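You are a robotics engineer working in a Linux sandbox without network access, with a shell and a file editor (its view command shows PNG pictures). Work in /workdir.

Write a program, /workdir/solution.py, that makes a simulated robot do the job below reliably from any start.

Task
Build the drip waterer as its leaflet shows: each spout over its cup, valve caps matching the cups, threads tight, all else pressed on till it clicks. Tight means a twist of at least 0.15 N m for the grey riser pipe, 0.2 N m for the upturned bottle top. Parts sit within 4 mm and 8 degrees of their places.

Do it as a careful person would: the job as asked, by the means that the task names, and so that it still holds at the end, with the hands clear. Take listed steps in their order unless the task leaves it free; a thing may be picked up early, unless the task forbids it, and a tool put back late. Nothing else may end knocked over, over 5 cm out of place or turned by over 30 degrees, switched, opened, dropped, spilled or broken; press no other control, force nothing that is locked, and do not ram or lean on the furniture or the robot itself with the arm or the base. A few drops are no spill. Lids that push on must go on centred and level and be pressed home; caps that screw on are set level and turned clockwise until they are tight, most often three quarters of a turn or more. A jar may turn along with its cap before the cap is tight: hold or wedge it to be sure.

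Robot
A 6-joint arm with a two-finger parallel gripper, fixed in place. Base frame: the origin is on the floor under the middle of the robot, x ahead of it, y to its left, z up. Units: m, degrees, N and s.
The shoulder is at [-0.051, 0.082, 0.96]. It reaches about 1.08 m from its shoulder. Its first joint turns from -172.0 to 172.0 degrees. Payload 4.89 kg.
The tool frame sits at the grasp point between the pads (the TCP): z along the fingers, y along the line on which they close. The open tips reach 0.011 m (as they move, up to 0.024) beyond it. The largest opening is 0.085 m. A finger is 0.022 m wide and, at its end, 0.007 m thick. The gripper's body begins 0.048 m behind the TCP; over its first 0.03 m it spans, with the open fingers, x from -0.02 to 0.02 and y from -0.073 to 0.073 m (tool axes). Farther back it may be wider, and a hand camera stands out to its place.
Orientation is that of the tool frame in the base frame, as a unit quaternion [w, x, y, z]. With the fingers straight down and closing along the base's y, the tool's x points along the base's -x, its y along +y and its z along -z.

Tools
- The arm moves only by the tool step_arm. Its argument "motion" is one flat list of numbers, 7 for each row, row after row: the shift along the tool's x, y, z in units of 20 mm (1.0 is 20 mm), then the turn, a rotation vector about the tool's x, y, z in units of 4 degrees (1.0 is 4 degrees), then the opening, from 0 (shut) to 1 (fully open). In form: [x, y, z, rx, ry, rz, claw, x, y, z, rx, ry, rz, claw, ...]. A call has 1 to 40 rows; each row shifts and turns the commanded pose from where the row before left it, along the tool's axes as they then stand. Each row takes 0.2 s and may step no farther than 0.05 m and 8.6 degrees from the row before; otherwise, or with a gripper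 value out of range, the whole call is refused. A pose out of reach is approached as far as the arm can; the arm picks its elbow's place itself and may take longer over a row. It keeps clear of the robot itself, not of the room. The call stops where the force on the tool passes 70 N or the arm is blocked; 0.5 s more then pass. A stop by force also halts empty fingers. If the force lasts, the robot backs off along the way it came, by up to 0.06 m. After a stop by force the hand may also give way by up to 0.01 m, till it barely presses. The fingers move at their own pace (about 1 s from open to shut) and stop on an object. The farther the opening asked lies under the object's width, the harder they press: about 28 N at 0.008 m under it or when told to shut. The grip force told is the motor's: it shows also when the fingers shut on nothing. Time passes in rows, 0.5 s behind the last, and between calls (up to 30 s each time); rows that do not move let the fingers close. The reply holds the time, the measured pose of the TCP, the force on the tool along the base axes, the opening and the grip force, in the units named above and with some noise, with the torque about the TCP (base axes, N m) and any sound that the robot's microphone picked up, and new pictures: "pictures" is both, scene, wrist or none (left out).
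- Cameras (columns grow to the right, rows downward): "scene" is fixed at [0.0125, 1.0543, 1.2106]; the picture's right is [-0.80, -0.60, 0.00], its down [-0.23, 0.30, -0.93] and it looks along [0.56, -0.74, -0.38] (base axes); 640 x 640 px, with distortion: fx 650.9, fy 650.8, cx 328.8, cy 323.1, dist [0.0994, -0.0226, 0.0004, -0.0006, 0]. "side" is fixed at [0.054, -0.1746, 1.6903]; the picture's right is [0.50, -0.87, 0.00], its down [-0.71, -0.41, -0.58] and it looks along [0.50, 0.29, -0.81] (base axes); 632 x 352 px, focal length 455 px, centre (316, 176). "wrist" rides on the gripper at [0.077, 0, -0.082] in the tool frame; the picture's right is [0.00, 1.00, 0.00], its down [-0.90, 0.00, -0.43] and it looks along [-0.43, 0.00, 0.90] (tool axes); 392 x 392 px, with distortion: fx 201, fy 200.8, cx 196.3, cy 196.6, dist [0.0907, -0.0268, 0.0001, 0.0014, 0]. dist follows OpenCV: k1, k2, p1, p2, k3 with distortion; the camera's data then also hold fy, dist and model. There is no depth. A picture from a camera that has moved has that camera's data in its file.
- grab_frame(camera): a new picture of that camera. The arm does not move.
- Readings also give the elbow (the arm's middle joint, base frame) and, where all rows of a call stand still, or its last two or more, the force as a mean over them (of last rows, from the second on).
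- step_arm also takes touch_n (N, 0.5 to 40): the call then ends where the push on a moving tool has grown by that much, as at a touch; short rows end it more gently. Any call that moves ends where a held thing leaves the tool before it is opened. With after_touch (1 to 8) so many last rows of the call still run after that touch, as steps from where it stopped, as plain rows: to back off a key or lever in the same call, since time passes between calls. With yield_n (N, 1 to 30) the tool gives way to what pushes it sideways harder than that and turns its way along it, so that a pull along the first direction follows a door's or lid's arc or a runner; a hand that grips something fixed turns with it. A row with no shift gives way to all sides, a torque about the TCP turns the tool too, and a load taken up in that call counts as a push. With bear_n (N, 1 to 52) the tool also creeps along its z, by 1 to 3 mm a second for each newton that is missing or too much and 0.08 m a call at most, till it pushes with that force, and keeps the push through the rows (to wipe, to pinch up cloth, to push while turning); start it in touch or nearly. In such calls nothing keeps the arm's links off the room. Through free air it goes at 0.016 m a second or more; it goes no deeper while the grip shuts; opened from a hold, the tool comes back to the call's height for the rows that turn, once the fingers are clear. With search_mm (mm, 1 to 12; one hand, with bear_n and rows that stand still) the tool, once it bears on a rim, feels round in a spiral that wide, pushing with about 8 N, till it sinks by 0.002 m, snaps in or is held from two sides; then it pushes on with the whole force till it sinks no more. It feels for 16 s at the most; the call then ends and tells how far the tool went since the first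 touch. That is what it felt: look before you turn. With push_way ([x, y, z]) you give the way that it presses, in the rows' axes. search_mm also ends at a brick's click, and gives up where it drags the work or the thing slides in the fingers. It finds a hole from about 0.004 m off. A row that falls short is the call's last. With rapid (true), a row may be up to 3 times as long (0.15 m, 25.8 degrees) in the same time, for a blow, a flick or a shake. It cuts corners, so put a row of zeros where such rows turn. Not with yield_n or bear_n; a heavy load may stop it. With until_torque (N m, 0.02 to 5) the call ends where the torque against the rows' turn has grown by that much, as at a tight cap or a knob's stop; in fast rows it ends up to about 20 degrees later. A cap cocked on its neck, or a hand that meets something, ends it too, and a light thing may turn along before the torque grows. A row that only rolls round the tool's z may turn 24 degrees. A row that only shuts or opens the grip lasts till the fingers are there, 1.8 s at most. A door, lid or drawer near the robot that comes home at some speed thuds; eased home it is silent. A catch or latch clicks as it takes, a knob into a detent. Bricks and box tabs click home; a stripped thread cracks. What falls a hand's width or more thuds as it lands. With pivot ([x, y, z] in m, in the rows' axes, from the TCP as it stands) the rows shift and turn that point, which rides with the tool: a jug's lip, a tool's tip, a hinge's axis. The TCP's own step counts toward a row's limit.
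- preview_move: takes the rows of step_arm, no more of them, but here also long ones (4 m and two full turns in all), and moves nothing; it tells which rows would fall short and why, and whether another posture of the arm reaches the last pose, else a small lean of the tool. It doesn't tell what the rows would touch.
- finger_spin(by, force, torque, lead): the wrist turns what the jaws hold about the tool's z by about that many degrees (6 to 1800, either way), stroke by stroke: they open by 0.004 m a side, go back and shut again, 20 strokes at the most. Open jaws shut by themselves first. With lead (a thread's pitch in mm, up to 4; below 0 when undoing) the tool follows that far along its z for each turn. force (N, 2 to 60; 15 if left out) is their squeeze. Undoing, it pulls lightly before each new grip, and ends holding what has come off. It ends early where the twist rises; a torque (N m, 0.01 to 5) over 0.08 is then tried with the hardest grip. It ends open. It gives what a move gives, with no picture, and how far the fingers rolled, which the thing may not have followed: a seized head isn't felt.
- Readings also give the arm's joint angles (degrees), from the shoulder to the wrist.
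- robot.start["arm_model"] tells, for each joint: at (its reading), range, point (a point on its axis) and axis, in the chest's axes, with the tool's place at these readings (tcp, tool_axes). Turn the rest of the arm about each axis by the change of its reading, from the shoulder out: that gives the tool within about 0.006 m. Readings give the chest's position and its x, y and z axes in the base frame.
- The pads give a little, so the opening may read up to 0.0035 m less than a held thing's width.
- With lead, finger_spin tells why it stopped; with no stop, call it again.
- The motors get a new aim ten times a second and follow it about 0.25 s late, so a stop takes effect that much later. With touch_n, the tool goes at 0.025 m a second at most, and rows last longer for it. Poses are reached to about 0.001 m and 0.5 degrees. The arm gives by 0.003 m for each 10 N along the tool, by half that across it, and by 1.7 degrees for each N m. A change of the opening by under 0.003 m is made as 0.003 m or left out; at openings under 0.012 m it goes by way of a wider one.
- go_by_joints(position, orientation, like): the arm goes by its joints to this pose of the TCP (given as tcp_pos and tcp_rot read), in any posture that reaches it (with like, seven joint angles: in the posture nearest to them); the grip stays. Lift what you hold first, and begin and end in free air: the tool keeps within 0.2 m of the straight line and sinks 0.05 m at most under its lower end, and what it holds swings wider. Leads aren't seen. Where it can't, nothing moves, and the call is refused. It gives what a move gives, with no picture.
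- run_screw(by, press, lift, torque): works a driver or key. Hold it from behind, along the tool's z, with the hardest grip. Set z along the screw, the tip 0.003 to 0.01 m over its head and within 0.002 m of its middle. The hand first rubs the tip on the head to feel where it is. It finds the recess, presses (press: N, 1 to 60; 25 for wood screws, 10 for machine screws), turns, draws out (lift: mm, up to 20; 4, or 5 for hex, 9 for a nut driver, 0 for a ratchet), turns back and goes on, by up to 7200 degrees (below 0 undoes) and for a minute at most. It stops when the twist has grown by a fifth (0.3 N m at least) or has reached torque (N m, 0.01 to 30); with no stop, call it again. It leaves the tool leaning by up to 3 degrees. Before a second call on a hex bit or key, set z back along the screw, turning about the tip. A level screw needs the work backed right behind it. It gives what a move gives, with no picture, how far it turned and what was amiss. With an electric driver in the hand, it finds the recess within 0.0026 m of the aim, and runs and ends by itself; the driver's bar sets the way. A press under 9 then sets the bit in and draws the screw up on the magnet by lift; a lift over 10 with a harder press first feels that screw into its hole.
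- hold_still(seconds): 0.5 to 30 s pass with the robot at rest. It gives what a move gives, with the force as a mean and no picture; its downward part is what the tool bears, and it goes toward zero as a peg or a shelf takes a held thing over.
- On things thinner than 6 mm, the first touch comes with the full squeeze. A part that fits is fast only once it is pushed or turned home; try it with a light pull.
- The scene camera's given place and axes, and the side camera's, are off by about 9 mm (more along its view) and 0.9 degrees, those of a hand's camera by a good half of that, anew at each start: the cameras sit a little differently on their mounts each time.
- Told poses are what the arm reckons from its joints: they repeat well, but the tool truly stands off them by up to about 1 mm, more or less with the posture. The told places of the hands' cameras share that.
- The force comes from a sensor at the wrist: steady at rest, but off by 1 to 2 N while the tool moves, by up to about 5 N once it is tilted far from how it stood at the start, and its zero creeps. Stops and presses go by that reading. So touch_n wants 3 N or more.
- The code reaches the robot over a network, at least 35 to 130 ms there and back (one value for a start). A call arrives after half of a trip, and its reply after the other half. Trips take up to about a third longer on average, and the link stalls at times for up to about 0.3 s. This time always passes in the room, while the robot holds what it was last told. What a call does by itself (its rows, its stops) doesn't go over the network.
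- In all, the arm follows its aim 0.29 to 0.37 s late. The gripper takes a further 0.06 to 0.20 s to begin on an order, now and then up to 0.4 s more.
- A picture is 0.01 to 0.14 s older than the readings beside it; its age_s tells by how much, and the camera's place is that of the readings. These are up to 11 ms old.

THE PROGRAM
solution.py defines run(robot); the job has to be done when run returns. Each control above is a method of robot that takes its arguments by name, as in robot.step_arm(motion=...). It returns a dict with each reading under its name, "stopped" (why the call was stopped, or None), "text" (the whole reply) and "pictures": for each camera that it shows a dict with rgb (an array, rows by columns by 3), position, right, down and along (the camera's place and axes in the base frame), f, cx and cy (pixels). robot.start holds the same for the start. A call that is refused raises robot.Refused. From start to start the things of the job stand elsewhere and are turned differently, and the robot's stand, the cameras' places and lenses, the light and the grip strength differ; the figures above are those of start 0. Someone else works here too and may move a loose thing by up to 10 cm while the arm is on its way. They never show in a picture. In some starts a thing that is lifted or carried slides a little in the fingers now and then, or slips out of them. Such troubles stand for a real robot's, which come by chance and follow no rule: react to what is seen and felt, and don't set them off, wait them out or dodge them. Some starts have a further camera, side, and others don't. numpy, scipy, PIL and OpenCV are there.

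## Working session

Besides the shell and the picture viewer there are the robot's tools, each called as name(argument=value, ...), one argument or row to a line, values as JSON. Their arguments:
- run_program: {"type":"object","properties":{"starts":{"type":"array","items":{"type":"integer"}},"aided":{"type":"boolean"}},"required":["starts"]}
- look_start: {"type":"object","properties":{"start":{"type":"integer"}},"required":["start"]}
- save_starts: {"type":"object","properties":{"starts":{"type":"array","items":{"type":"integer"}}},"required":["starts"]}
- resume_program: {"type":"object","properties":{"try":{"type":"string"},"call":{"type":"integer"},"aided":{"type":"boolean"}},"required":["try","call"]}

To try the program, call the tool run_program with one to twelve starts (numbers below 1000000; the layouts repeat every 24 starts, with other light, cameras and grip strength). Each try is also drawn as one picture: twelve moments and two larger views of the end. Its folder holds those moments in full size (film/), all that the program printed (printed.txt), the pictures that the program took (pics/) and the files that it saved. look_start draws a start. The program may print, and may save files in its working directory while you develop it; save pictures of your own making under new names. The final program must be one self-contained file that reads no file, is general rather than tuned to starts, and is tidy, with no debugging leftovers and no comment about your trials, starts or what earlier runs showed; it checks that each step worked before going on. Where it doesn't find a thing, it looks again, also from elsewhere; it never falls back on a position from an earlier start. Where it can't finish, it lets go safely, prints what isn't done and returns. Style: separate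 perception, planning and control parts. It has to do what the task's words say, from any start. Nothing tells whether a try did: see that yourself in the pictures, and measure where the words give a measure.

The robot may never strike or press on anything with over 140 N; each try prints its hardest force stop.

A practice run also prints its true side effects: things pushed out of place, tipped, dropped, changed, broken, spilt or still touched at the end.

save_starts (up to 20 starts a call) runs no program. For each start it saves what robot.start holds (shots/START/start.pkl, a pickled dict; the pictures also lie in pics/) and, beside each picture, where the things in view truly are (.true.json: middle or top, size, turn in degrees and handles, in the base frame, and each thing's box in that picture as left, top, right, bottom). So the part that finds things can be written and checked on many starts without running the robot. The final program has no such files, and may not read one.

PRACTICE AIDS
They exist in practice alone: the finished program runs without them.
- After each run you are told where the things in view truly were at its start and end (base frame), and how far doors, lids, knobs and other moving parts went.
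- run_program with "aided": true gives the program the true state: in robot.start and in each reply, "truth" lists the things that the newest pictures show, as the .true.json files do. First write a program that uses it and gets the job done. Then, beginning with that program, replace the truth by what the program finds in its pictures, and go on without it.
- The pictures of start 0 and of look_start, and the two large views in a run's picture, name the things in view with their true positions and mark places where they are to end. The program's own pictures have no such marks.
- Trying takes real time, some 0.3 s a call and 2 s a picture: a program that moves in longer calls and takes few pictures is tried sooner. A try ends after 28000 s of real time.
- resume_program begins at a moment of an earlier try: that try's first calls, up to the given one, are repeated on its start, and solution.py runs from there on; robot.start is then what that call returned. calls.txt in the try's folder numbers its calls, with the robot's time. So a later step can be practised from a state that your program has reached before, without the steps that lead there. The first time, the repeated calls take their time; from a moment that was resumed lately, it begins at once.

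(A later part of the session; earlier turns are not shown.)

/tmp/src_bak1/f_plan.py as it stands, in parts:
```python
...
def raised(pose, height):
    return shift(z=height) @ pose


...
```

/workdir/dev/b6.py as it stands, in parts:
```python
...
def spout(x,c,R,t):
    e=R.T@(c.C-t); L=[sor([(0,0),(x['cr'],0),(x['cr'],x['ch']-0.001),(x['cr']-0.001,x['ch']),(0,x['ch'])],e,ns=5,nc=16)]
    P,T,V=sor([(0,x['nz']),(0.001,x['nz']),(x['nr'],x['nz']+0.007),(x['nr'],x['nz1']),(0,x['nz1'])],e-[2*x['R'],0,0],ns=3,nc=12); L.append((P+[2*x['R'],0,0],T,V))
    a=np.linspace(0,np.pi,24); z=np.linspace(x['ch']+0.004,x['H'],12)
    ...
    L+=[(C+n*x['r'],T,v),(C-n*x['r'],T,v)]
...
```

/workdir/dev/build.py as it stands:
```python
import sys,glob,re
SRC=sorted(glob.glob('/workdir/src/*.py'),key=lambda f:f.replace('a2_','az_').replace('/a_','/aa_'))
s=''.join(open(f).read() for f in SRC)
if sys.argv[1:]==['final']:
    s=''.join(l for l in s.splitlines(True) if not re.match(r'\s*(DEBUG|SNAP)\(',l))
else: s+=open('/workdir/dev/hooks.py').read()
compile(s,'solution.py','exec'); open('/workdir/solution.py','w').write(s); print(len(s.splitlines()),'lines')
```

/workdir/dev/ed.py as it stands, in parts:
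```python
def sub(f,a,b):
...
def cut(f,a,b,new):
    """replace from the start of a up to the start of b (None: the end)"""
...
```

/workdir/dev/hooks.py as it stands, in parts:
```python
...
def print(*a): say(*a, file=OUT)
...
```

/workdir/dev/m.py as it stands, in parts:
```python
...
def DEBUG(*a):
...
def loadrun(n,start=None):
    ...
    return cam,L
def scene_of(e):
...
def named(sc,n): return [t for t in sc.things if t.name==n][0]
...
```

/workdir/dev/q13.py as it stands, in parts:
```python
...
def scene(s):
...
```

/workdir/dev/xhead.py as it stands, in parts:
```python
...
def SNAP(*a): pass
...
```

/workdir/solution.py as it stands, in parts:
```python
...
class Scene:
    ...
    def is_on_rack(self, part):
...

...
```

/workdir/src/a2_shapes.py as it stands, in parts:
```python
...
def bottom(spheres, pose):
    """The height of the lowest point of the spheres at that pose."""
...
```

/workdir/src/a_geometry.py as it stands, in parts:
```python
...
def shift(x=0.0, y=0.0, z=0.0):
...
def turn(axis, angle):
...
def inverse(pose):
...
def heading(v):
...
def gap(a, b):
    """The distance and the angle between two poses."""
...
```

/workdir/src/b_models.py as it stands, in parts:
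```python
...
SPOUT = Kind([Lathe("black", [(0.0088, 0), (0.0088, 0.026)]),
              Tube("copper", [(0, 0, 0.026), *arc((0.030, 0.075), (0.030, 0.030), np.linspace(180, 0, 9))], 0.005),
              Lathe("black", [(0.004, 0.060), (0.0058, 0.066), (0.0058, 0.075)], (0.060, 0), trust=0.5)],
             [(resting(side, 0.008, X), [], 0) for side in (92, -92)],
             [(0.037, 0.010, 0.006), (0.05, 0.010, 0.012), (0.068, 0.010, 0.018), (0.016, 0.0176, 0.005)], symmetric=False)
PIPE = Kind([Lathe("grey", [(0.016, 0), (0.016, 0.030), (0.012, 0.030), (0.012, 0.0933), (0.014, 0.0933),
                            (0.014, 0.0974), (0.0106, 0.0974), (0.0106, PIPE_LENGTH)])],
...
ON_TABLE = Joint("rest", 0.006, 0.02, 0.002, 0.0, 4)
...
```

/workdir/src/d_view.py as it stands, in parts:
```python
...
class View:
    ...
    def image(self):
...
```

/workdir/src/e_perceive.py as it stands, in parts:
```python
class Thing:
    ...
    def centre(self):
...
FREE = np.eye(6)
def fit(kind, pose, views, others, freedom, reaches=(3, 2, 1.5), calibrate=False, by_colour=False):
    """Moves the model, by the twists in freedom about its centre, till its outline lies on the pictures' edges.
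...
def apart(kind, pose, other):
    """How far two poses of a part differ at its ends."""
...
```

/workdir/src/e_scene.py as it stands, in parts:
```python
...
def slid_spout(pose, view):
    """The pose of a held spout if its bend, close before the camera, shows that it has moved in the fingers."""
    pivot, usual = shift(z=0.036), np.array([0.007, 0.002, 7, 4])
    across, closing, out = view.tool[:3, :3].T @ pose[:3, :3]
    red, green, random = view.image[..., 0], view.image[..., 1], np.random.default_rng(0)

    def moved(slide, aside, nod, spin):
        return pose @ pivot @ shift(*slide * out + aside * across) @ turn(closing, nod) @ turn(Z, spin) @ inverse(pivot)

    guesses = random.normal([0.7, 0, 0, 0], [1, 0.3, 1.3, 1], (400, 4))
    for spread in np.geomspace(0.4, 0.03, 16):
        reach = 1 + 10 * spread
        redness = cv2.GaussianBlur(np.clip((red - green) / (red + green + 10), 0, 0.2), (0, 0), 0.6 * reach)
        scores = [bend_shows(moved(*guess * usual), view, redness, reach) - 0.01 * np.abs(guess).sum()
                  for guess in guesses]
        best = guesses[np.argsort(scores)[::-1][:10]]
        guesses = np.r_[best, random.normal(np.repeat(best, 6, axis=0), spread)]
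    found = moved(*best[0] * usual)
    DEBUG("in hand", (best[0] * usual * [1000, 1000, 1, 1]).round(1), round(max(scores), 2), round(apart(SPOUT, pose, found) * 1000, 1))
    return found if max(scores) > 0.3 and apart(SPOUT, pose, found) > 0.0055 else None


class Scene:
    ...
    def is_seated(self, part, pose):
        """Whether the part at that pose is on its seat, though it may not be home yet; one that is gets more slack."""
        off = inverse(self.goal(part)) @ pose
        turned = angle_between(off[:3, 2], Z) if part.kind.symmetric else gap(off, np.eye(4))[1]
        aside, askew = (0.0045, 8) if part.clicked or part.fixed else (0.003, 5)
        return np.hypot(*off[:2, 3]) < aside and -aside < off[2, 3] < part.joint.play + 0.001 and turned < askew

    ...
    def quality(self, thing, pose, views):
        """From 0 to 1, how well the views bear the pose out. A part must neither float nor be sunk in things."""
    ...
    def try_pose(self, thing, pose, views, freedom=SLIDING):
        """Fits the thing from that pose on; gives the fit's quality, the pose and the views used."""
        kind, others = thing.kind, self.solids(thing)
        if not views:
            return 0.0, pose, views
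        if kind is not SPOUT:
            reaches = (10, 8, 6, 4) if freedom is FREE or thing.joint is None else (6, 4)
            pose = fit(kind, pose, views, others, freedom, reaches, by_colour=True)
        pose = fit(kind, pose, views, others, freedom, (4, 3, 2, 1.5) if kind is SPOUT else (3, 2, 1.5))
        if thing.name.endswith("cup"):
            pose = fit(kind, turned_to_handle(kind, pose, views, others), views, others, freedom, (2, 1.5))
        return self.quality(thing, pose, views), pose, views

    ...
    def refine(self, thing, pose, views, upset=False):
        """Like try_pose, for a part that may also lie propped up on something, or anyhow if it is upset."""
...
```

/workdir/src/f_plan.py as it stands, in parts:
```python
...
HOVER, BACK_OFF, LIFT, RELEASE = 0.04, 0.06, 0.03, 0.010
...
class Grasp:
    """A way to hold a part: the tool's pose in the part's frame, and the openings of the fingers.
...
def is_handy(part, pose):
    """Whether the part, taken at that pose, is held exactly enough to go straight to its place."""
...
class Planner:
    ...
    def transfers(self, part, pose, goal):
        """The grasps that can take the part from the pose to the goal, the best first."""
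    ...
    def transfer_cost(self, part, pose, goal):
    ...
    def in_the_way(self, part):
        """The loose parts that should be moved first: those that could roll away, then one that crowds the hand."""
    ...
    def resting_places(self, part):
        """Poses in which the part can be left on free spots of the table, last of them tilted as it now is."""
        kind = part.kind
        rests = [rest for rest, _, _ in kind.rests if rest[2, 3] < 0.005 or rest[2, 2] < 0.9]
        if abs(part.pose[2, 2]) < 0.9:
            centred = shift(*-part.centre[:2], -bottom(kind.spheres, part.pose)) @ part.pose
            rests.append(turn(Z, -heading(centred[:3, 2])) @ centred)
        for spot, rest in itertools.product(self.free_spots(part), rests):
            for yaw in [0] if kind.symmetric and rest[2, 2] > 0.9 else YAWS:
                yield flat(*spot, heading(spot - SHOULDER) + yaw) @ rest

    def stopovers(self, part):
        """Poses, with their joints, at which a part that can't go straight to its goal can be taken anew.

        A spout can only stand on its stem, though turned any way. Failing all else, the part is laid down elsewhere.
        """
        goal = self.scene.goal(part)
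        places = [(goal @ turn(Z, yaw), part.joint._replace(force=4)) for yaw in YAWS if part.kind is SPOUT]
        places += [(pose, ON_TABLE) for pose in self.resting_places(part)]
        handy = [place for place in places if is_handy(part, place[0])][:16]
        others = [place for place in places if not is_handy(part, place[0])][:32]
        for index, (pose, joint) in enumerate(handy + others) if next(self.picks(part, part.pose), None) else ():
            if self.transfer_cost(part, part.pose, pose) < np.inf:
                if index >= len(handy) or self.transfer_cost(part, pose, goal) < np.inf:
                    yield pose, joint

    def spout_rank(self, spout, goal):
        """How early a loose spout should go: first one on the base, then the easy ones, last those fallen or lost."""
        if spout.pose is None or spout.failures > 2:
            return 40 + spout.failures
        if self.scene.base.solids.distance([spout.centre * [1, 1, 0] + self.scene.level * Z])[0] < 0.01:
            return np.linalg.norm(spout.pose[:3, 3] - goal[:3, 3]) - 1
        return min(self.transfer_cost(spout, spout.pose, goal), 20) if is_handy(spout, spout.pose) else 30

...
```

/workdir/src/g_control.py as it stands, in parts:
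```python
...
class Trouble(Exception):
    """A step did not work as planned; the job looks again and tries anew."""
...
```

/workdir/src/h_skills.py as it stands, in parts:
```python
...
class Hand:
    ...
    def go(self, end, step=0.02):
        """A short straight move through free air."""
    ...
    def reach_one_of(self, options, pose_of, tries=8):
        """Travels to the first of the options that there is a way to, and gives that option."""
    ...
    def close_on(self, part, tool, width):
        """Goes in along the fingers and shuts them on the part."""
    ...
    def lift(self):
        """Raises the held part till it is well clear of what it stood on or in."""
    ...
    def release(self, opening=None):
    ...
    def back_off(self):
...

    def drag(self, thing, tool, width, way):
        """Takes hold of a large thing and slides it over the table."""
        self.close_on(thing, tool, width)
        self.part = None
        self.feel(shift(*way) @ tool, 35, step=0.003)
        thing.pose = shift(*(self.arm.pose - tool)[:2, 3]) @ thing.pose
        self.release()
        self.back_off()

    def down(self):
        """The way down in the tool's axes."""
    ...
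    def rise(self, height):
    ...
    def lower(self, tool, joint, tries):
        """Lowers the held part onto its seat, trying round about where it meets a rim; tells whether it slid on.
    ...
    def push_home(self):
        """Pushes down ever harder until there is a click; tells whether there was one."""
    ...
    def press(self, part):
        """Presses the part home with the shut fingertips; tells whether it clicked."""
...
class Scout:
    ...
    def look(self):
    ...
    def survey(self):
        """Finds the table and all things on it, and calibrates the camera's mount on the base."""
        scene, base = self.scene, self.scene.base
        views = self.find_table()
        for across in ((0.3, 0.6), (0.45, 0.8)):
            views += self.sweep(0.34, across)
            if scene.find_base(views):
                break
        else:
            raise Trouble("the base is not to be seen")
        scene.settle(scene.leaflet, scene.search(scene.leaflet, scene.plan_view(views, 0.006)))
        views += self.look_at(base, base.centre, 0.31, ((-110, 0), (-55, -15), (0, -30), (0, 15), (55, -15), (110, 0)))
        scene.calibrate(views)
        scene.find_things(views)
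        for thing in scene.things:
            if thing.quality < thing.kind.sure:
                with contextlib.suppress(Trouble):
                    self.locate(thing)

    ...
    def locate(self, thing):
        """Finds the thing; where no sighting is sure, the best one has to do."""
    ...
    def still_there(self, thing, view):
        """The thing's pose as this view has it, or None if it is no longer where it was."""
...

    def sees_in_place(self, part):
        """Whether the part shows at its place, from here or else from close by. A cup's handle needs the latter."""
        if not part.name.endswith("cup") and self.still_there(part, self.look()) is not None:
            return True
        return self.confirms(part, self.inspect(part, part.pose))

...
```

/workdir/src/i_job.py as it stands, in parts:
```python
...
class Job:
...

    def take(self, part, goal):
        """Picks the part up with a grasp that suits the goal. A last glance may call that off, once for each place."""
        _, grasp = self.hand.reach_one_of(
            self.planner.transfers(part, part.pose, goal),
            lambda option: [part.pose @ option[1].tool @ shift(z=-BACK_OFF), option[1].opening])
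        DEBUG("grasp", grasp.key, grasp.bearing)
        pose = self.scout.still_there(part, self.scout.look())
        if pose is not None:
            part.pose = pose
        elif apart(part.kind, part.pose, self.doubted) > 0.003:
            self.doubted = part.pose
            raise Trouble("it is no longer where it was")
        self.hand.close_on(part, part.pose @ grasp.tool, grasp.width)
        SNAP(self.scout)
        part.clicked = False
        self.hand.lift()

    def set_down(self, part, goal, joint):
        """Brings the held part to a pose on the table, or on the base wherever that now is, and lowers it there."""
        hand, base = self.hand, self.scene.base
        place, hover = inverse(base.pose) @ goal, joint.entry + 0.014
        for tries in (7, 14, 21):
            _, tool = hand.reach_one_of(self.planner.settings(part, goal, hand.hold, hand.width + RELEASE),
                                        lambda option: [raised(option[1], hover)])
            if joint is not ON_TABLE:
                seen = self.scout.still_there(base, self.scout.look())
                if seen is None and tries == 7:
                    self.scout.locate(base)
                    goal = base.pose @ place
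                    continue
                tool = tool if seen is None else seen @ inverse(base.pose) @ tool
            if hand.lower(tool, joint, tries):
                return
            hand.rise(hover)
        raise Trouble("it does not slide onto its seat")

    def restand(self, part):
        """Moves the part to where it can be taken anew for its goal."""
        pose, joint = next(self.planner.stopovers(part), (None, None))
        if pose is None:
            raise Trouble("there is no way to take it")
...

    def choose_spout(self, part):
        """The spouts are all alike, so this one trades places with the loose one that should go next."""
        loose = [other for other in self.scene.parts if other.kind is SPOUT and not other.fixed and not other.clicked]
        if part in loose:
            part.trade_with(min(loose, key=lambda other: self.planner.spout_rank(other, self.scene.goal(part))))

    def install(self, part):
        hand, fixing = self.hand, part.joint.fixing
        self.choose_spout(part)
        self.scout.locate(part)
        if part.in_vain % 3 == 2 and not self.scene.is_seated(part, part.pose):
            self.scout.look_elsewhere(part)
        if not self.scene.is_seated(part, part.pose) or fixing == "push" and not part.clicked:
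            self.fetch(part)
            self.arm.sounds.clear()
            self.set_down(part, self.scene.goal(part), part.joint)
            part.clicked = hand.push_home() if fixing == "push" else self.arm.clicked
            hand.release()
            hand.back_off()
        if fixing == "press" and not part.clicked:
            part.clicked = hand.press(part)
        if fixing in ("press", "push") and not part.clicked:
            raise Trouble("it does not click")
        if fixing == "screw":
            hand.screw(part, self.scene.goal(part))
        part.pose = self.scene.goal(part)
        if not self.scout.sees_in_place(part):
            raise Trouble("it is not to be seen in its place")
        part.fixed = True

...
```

```bash
cd /workdir; python - <<'E'
exec(open('dev/ed.py').read())
f='src/e_scene.py'
sub(f,'''    pivot, usual = shift(z=0.036), np.array([0.007, 0.002, 7, 4])
    across, closing, out = view.tool[:3, :3].T @ pose[:3, :3]
    red, green, random = view.image[..., 0], view.image[..., 1], np.random.default_rng(0)
''','''    tool = inverse(pose) @ view.tool
    across, closing, out = tool[:3, :3].T
    if across[0] < 0.7 or out[2] > -0.8:
        return None
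    pivot, usual = shift(z=tool[2, 3] - 0.019), np.array([0.007, 0.002, 7, 4])
    red, green, random = view.image[..., 0], view.image[..., 1], np.random.default_rng(0)
''')
sub(f,'''        aside, askew = (0.0045, 8) if part.clicked or part.fixed else (0.003, 5)
''','''        aside, askew = (0.0045, 8) if part.clicked or part.fixed else (0.003, 20 if part.kind is SPOUT else 5)
''')
sub(f,'''"""Whether the part at that pose is on its seat, though it may not be home yet; one that is gets more slack."""''',
 '''"""Whether the part at that pose is on its seat, though it may not be home yet, nor a spout turned true."""''')
sub('src/b_models.py','''(0.016, 0.0176, 0.005)], symmetric=False)''','''(0.016, 0.0176, 0.005)],
             symmetric=False, sure=0.5)''')
f='src/f_plan.py'
sub(f,'''        if abs(part.pose[2, 2]) < 0.9:
            centred = shift(*-part.centre[:2], -bottom(kind.spheres, part.pose)) @ part.pose
            rests.append(turn(Z, -heading(centred[:3, 2])) @ centred)
        for spot''','''        if abs(part.pose[2, 2]) < 0.9 or kind is SPOUT:
            centred = shift(*-part.centre[:2], -bottom(kind.spheres, part.pose)) @ part.pose
            rests.append(turn(Z, -heading(centred[:3, 2])) @ centred)
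        for spot''')
sub(f,'''        places += [(pose, ON_TABLE) for pose in self.resting_places(part)]
''','''        places += [(pose, ON_TABLE) for pose in self.resting_places(part) if part.kind is not SPOUT or pose[2, 2] < 0.9]
''')
f='src/i_job.py'
cut(f,'    def take(self, part, goal):','    def choose_spout','''    def take(self, part, goal):
        """Takes hold of the part with a grasp that suits the goal. A last glance may call that off, once per place."""
        _, grasp = self.hand.reach_one_of(
            self.planner.transfers(part, part.pose, goal),
            lambda option: [part.pose @ option[1].tool @ shift(z=-BACK_OFF), option[1].opening])
        DEBUG("grasp", grasp.key, grasp.bearing)
        pose = self.scout.still_there(part, self.scout.look())
        if pose is not None:
            part.pose = pose
        elif apart(part.kind, part.pose, self.doubted) > 0.003:
            self.doubted = part.pose
            raise Trouble("it is no longer where it was")
        self.hand.close_on(part, part.pose @ grasp.tool, grasp.width)
        SNAP(self.scout)
        part.clicked = False
        self.arm.sounds.clear()

    def set_down(self, part, goal, joint):
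        """Brings the held part to a pose on the table, or on the base wherever that now is, and lowers it there."""
        hand, base = self.hand, self.scene.base
        place, height = inverse(base.pose) @ goal, joint.entry + 0.014

        def hover():
            settings = self.planner.settings(part, base.pose @ place, hand.hold, hand.width + RELEASE)
            return hand.reach_one_of(settings, lambda option: [raised(option[1], height)])[1]

        for tries in (7, 14, 21):
            tool = hover()
            if joint is not ON_TABLE:
                view = self.scout.look()
                seen = self.scout.still_there(base, view)
                if seen is None and tries == 7:
                    self.scout.locate(base)
                    continue
                if self.scout.notices_slide(view):
                    tool = hover()
                tool = tool if seen is None else seen @ inverse(base.pose) @ tool
            if hand.lower(tool, joint, tries):
                return
            hand.rise(height)
        raise Trouble("it does not slide onto its seat")

    def carry(self, part, goal, joint):
        """Picks the part up and leaves it at the goal."""
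        self.take(part, goal)
        self.hand.lift()
        self.set_down(part, goal, joint)
        part.clicked = self.arm.clicked and joint is not ON_TABLE
        self.hand.let_go()

    def restand(self, part):
        """Moves the part to where it can be taken anew for its goal."""
        pose, joint = next(self.planner.stopovers(part), (None, None))
        if pose is None:
            raise Trouble("there is no way to take it")
        DEBUG("stopover", part.name, pose[:3, 2:].T.round(3).tolist())
        self.carry(part, pose, joint)
        self.scout.locate(part)

    def seat(self, part):
        """Gets the part onto its seat, by way of stopovers if it can't go straight there."""
        for other in self.planner.in_the_way(part):
            self.scout.locate(other)
            if next(self.planner.stopovers(other), None):
                self.restand(other)
        for _ in range(5):
            goal = self.scene.goal(part)
            if is_handy(part, part.pose) and self.planner.transfer_cost(part, part.pose, goal) < np.inf:
                return self.carry(part, goal, part.joint)
            self.restand(part)
            if self.scene.is_seated(part, part.pose):
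                return
        raise Trouble("it can't be stood up")

    def push_on(self, part):
        """Takes a spout anew on its stem and turns it true before pushing it home, for it sticks as it clicks."""
        part.pose = raised(self.scene.goal(part), 0.0015)
        self.scout.locate(part)
        if not self.scene.is_seated(part, part.pose):
            raise Trouble("it does not stand on its stem")
        goal = raised(self.scene.goal(part), 0.0015)
        self.take(part, goal)
        self.hand.go(goal @ inverse(self.hand.hold), step=0.004)
        clicked = self.hand.push_home()
        self.hand.let_go()
        return clicked

''')
cut(f,'''        if not self.scene.is_seated(part, part.pose) or fixing == "push"''','''        if fixing == "screw":''','''        if not self.scene.is_seated(part, part.pose):
            self.seat(part)
        if fixing in ("press", "push") and not part.clicked:
            part.clicked = hand.press(part) if fixing == "press" else self.push_on(part)
            if not part.clicked:
                raise Trouble("it does not click")
''')
f='src/h_skills.py'
sub(f,'''    def drag(self''','''    def let_go(self):
        self.release()
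        self.back_off()

    def drag(self''')
sub(f,'''        self.release()
        self.back_off()

    def down''','''        self.let_go()

    def down''')
sub(f,'''    def sees_in_place(''','''    def notices_slide(self, view):
        """Whether the view shows that a held spout has moved in the fingers; the hold is then put right."""
        hand = self.hand
        pose = slid_spout(view.tool @ hand.hold, view) if hand.part.kind is SPOUT else None
        if pose is not None:
            hand.part.pose, hand.hold = pose, inverse(view.tool) @ pose
        return pose is not None

    def sees_in_place(''')
E
cat dev/ed.py; grep -n "fetch" src/*; python - <<'E'
exec(open('/workdir/dev/m.py').read())
print(Grasp(0.037,0.010,0.006,0.008,165,12).tool[2,3])
E
```

```text
def sub(f,a,b):
    f='/workdir/'+f; s=open(f).read(); assert s.count(a)==1,(f,s.count(a),a); open(f,'w').write(s.replace(a,b,1))
def cut(f,a,b,new):
    """replace from the start of a up to the start of b (None: the end)"""
    f='/workdir/'+f; s=open(f).read(); i=s.index(a); j=len(s) if b is None else s.index(b,i+1); open(f,'w').write(s[:i]+new+s[j:])
0.05509156269980189
```

```bash
cd /workdir; python - <<'E'
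exec(open('dev/ed.py').read())
f='src/i_job.py'
sub(f,'''        part.pose = raised(self.scene.goal(part), 0.0015)
        self.scout.locate(part)
        if not self.scene.is_seated(part, part.pose):
            raise Trouble("it does not stand on its stem")
        goal = raised(self.scene.goal(part), 0.0015)
        self.take''','''        goal = raised(self.scene.goal(part), 0.0015)
        part.pose = goal @ turn(Z, heading((inverse(goal) @ part.pose)[:3, 0]))
        self.scout.locate(part)
        if not self.scene.is_seated(part, part.pose):
            raise Trouble("it does not stand on its stem")
        self.take''')
sub('src/f_plan.py','''        if spout.pose is None or spout.failures > 2:
            return 40 + spout.failures
''','''        if spout.pose is None or spout.failures > 2 and gap(spout.pose, goal)[0] > 0.01:
            return 40 + spout.failures
''')
E
cat > dev/t16.py <<'E'
# convergence of the spout's fit from a wrong yaw
exec(open('/workdir/dev/m.py').read())
for s in (108,99,116):
    cam,L=loadrun(28,s); n=0
    for i,e in enumerate(L[:-1]):
        if L[i+1]['by'][0]=='take' and L[i+2]['held'] and 'spout' in L[i+2]['held']:
            sc=scene_of(L[i+1]); p=named(sc,L[i+2]['held']); V=[x['view'] for x in L[i-2:i+1]]
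            if p.pose[2,2]<0.9: continue
            print(s,e['call'],[(y,round(r[0],2),round(heading((inverse(p.pose)@r[1])[:3,0]),1)) for y in (-20,-14,-9,-5,0,5,9,14,20) for r in [sc.refine(p,p.pose@turn(Z,y),V)]]); n+=1
            if n>1: break
E
python dev/t16.py | sed 's/np.float64//g'
```

```text
108 335 [(-20, (0.48), -15.0), (-14, (0.52), -11.8), (-9, (0.54), -8.8), (-5, (0.74), -0.1), (0, (0.73), -0.0), (5, (0.73), 1.7), (9, (0.54), 9.6), (14, (0.53), 11.3), (20, (0.48), 14.3)]
108 559 [(-20, (0.48), -15.3), (-14, (0.52), -11.8), (-9, (0.55), -9.1), (-5, (0.73), -0.3), (0, (0.73), 0.2), (5, (0.72), 1.2), (9, (0.54), 9.8), (14, (0.52), 10.1), (20, (0.46), 14.0)]
99 356 [(-20, (0.33), -18.7), (-14, (0.37), -11.1), (-9, (0.38), -10.9), (-5, (0.64), 0.0), (0, (0.64), 0.0), (5, (0.64), 0.0), (9, (0.42), 8.9), (14, (0.41), 10.1), (20, (0.32), 17.8)]
99 382 [(-20, (0.34), -16.1), (-14, (0.36), -11.2), (-9, (0.36), -11.2), (-5, (0.63), 0.0), (0, (0.63), 0.0), (5, (0.63), 0.0), (9, (0.4), 9.8), (14, (0.41), 10.2), (20, (0.33), 16.3)]
116 336 [(-20, (0.41), -15.8), (-14, (0.46), -11.2), (-9, (0.46), -10.6), (-5, (0.7), -0.1), (0, (0.7), -0.0), (5, (0.71), 0.2), (9, (0.5), 10.2), (14, (0.49), 10.9), (20, (0.4), 16.1)]
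116 363 [(-20, (0.4), -19.3), (-14, (0.47), -10.8), (-9, (0.46), -9.6), (-5, (0.71), -0.0), (0, (0.71), -0.0), (5, (0.56), 4.7), (9, (0.51), 10.6), (14, (0.51), 10.7), (20, (0.37), 22.1)]
```

```bash
cd /workdir; python - <<'E'
exec(open('dev/ed.py').read())
f='src/e_scene.py'
cut(f,'''        if kind is not SPOUT:
            reaches =''','''        if thing.name.endswith("cup"):
            pose = fit(kind, turned''','''        if kind is SPOUT:
            yaws = (0, -8, 8, -16, 16) if freedom is not FREE and pose[2, 2] > 0.9 else [0]
            poses = [fit(kind, pose @ turn(Z, yaw), views, others, freedom, (4, 3, 2, 1.5)) for yaw in yaws]
            return max(((self.quality(thing, pose, views), pose, views) for pose in poses), key=first)
        reaches = (10, 8, 6, 4) if freedom is FREE or thing.joint is None else (6, 4)
        pose = fit(kind, fit(kind, pose, views, others, freedom, reaches, by_colour=True), views, others, freedom)
''')
E
sed -n '/def try_pose/,/def rests_near/p' src/e_scene.py; time python dev/t16.py | sed 's/np.float64//g'; grep -h "^  .*survey \[" runs/028_start*/debug.txt | grep -o "spout\", [0-9.]*" | awk '{print $2}' | sort | tr '\n' ' '
```

```text
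    def try_pose(self, thing, pose, views, freedom=SLIDING):
        """Fits the thing from that pose on; gives the fit's quality, the pose and the views used."""
        kind, others = thing.kind, self.solids(thing)
        if not views:
            return 0.0, pose, views
        if kind is SPOUT:
            yaws = (0, -8, 8, -16, 16) if freedom is not FREE and pose[2, 2] > 0.9 else [0]
            poses = [fit(kind, pose @ turn(Z, yaw), views, others, freedom, (4, 3, 2, 1.5)) for yaw in yaws]
            return max(((self.quality(thing, pose, views), pose, views) for pose in poses), key=first)
        reaches = (10, 8, 6, 4) if freedom is FREE or thing.joint is None else (6, 4)
        pose = fit(kind, fit(kind, pose, views, others, freedom, reaches, by_colour=True), views, others, freedom)
        if thing.name.endswith("cup"):
            pose = fit(kind, turned_to_handle(kind, pose, views, others), views, others, freedom, (2, 1.5))
        return self.quality(thing, pose, views), pose, views

    def rests_near(self, part, pose):
108 335 [(-20, (0.73), -0.1), (-14, (0.73), 0.1), (-9, (0.74), -0.0), (-5, (0.74), -0.1), (0, (0.73), -0.0), (5, (0.73), -0.0), (9, (0.73), 0.0), (14, (0.73), 0.0), (20, (0.74), 0.3)]
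108 559 [(-20, (0.73), 0.0), (-14, (0.73), 0.3), (-9, (0.73), 0.1), (-5, (0.73), 0.3), (0, (0.73), 0.2), (5, (0.73), 0.1), (9, (0.73), 0.3), (14, (0.74), -0.0), (20, (0.73), 0.5)]
99 356 [(-20, (0.64), 0.0), (-14, (0.64), 0.0), (-9, (0.65), 0.0), (-5, (0.64), 0.0), (0, (0.64), 0.0), (5, (0.64), 0.0), (9, (0.64), 0.0), (14, (0.63), -0.1), (20, (0.64), -0.0)]
99 382 [(-20, (0.63), 0.0), (-14, (0.63), 0.0), (-9, (0.63), -0.0), (-5, (0.63), 0.0), (0, (0.63), 0.0), (5, (0.63), 0.0), (9, (0.64), 0.0), (14, (0.63), -0.0), (20, (0.63), 0.0)]
116 336 [(-20, (0.7), -0.1), (-14, (0.7), -0.1), (-9, (0.7), -0.0), (-5, (0.7), -0.1), (0, (0.7), -0.0), (5, (0.71), 0.2), (9, (0.7), -0.1), (14, (0.7), -0.1), (20, (0.7), -0.1)]
116 363 [(-20, (0.71), 0.0), (-14, (0.71), 0.0), (-9, (0.71), -0.0), (-5, (0.71), -0.0), (0, (0.71), -0.0), (5, (0.71), 0.0), (9, (0.71), 0.0), (14, (0.71), -0.0), (20, (0.71), 0.0)]
0.39 0.4 0.4 0.41 0.41 0.41 0.42 0.42 0.43 0.43 0.43 0.43 0.43 0.43 0.43 0.43 0.44 0.44 0.44 0.44 0.44 0.44 0.45 0.45 0.45 0.45 0.45 0.45 0.45 0.45 0.46 0.46 0.46 0.46 0.46 0.46 0.46 0.46 0.47 0.47 0.47 0.47 0.47 0.47 0.48 0.49 0.49 0.49 
real	0m12.213s
user	0m12.003s
sys	0m0.153s
```

```bash
cd /workdir; python - <<'E'
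exec(open('dev/ed.py').read())
sub('src/h_skills.py','''            if thing.quality < thing.kind.sure:
''','''            if thing.quality < thing.kind.sure and not scene.is_on_rack(thing):
''')
E
python dev/build.py && python -m py_compile solution.py && python -m pyflakes solution.py 2>/dev/null | head
```

```text
2370 lines
```

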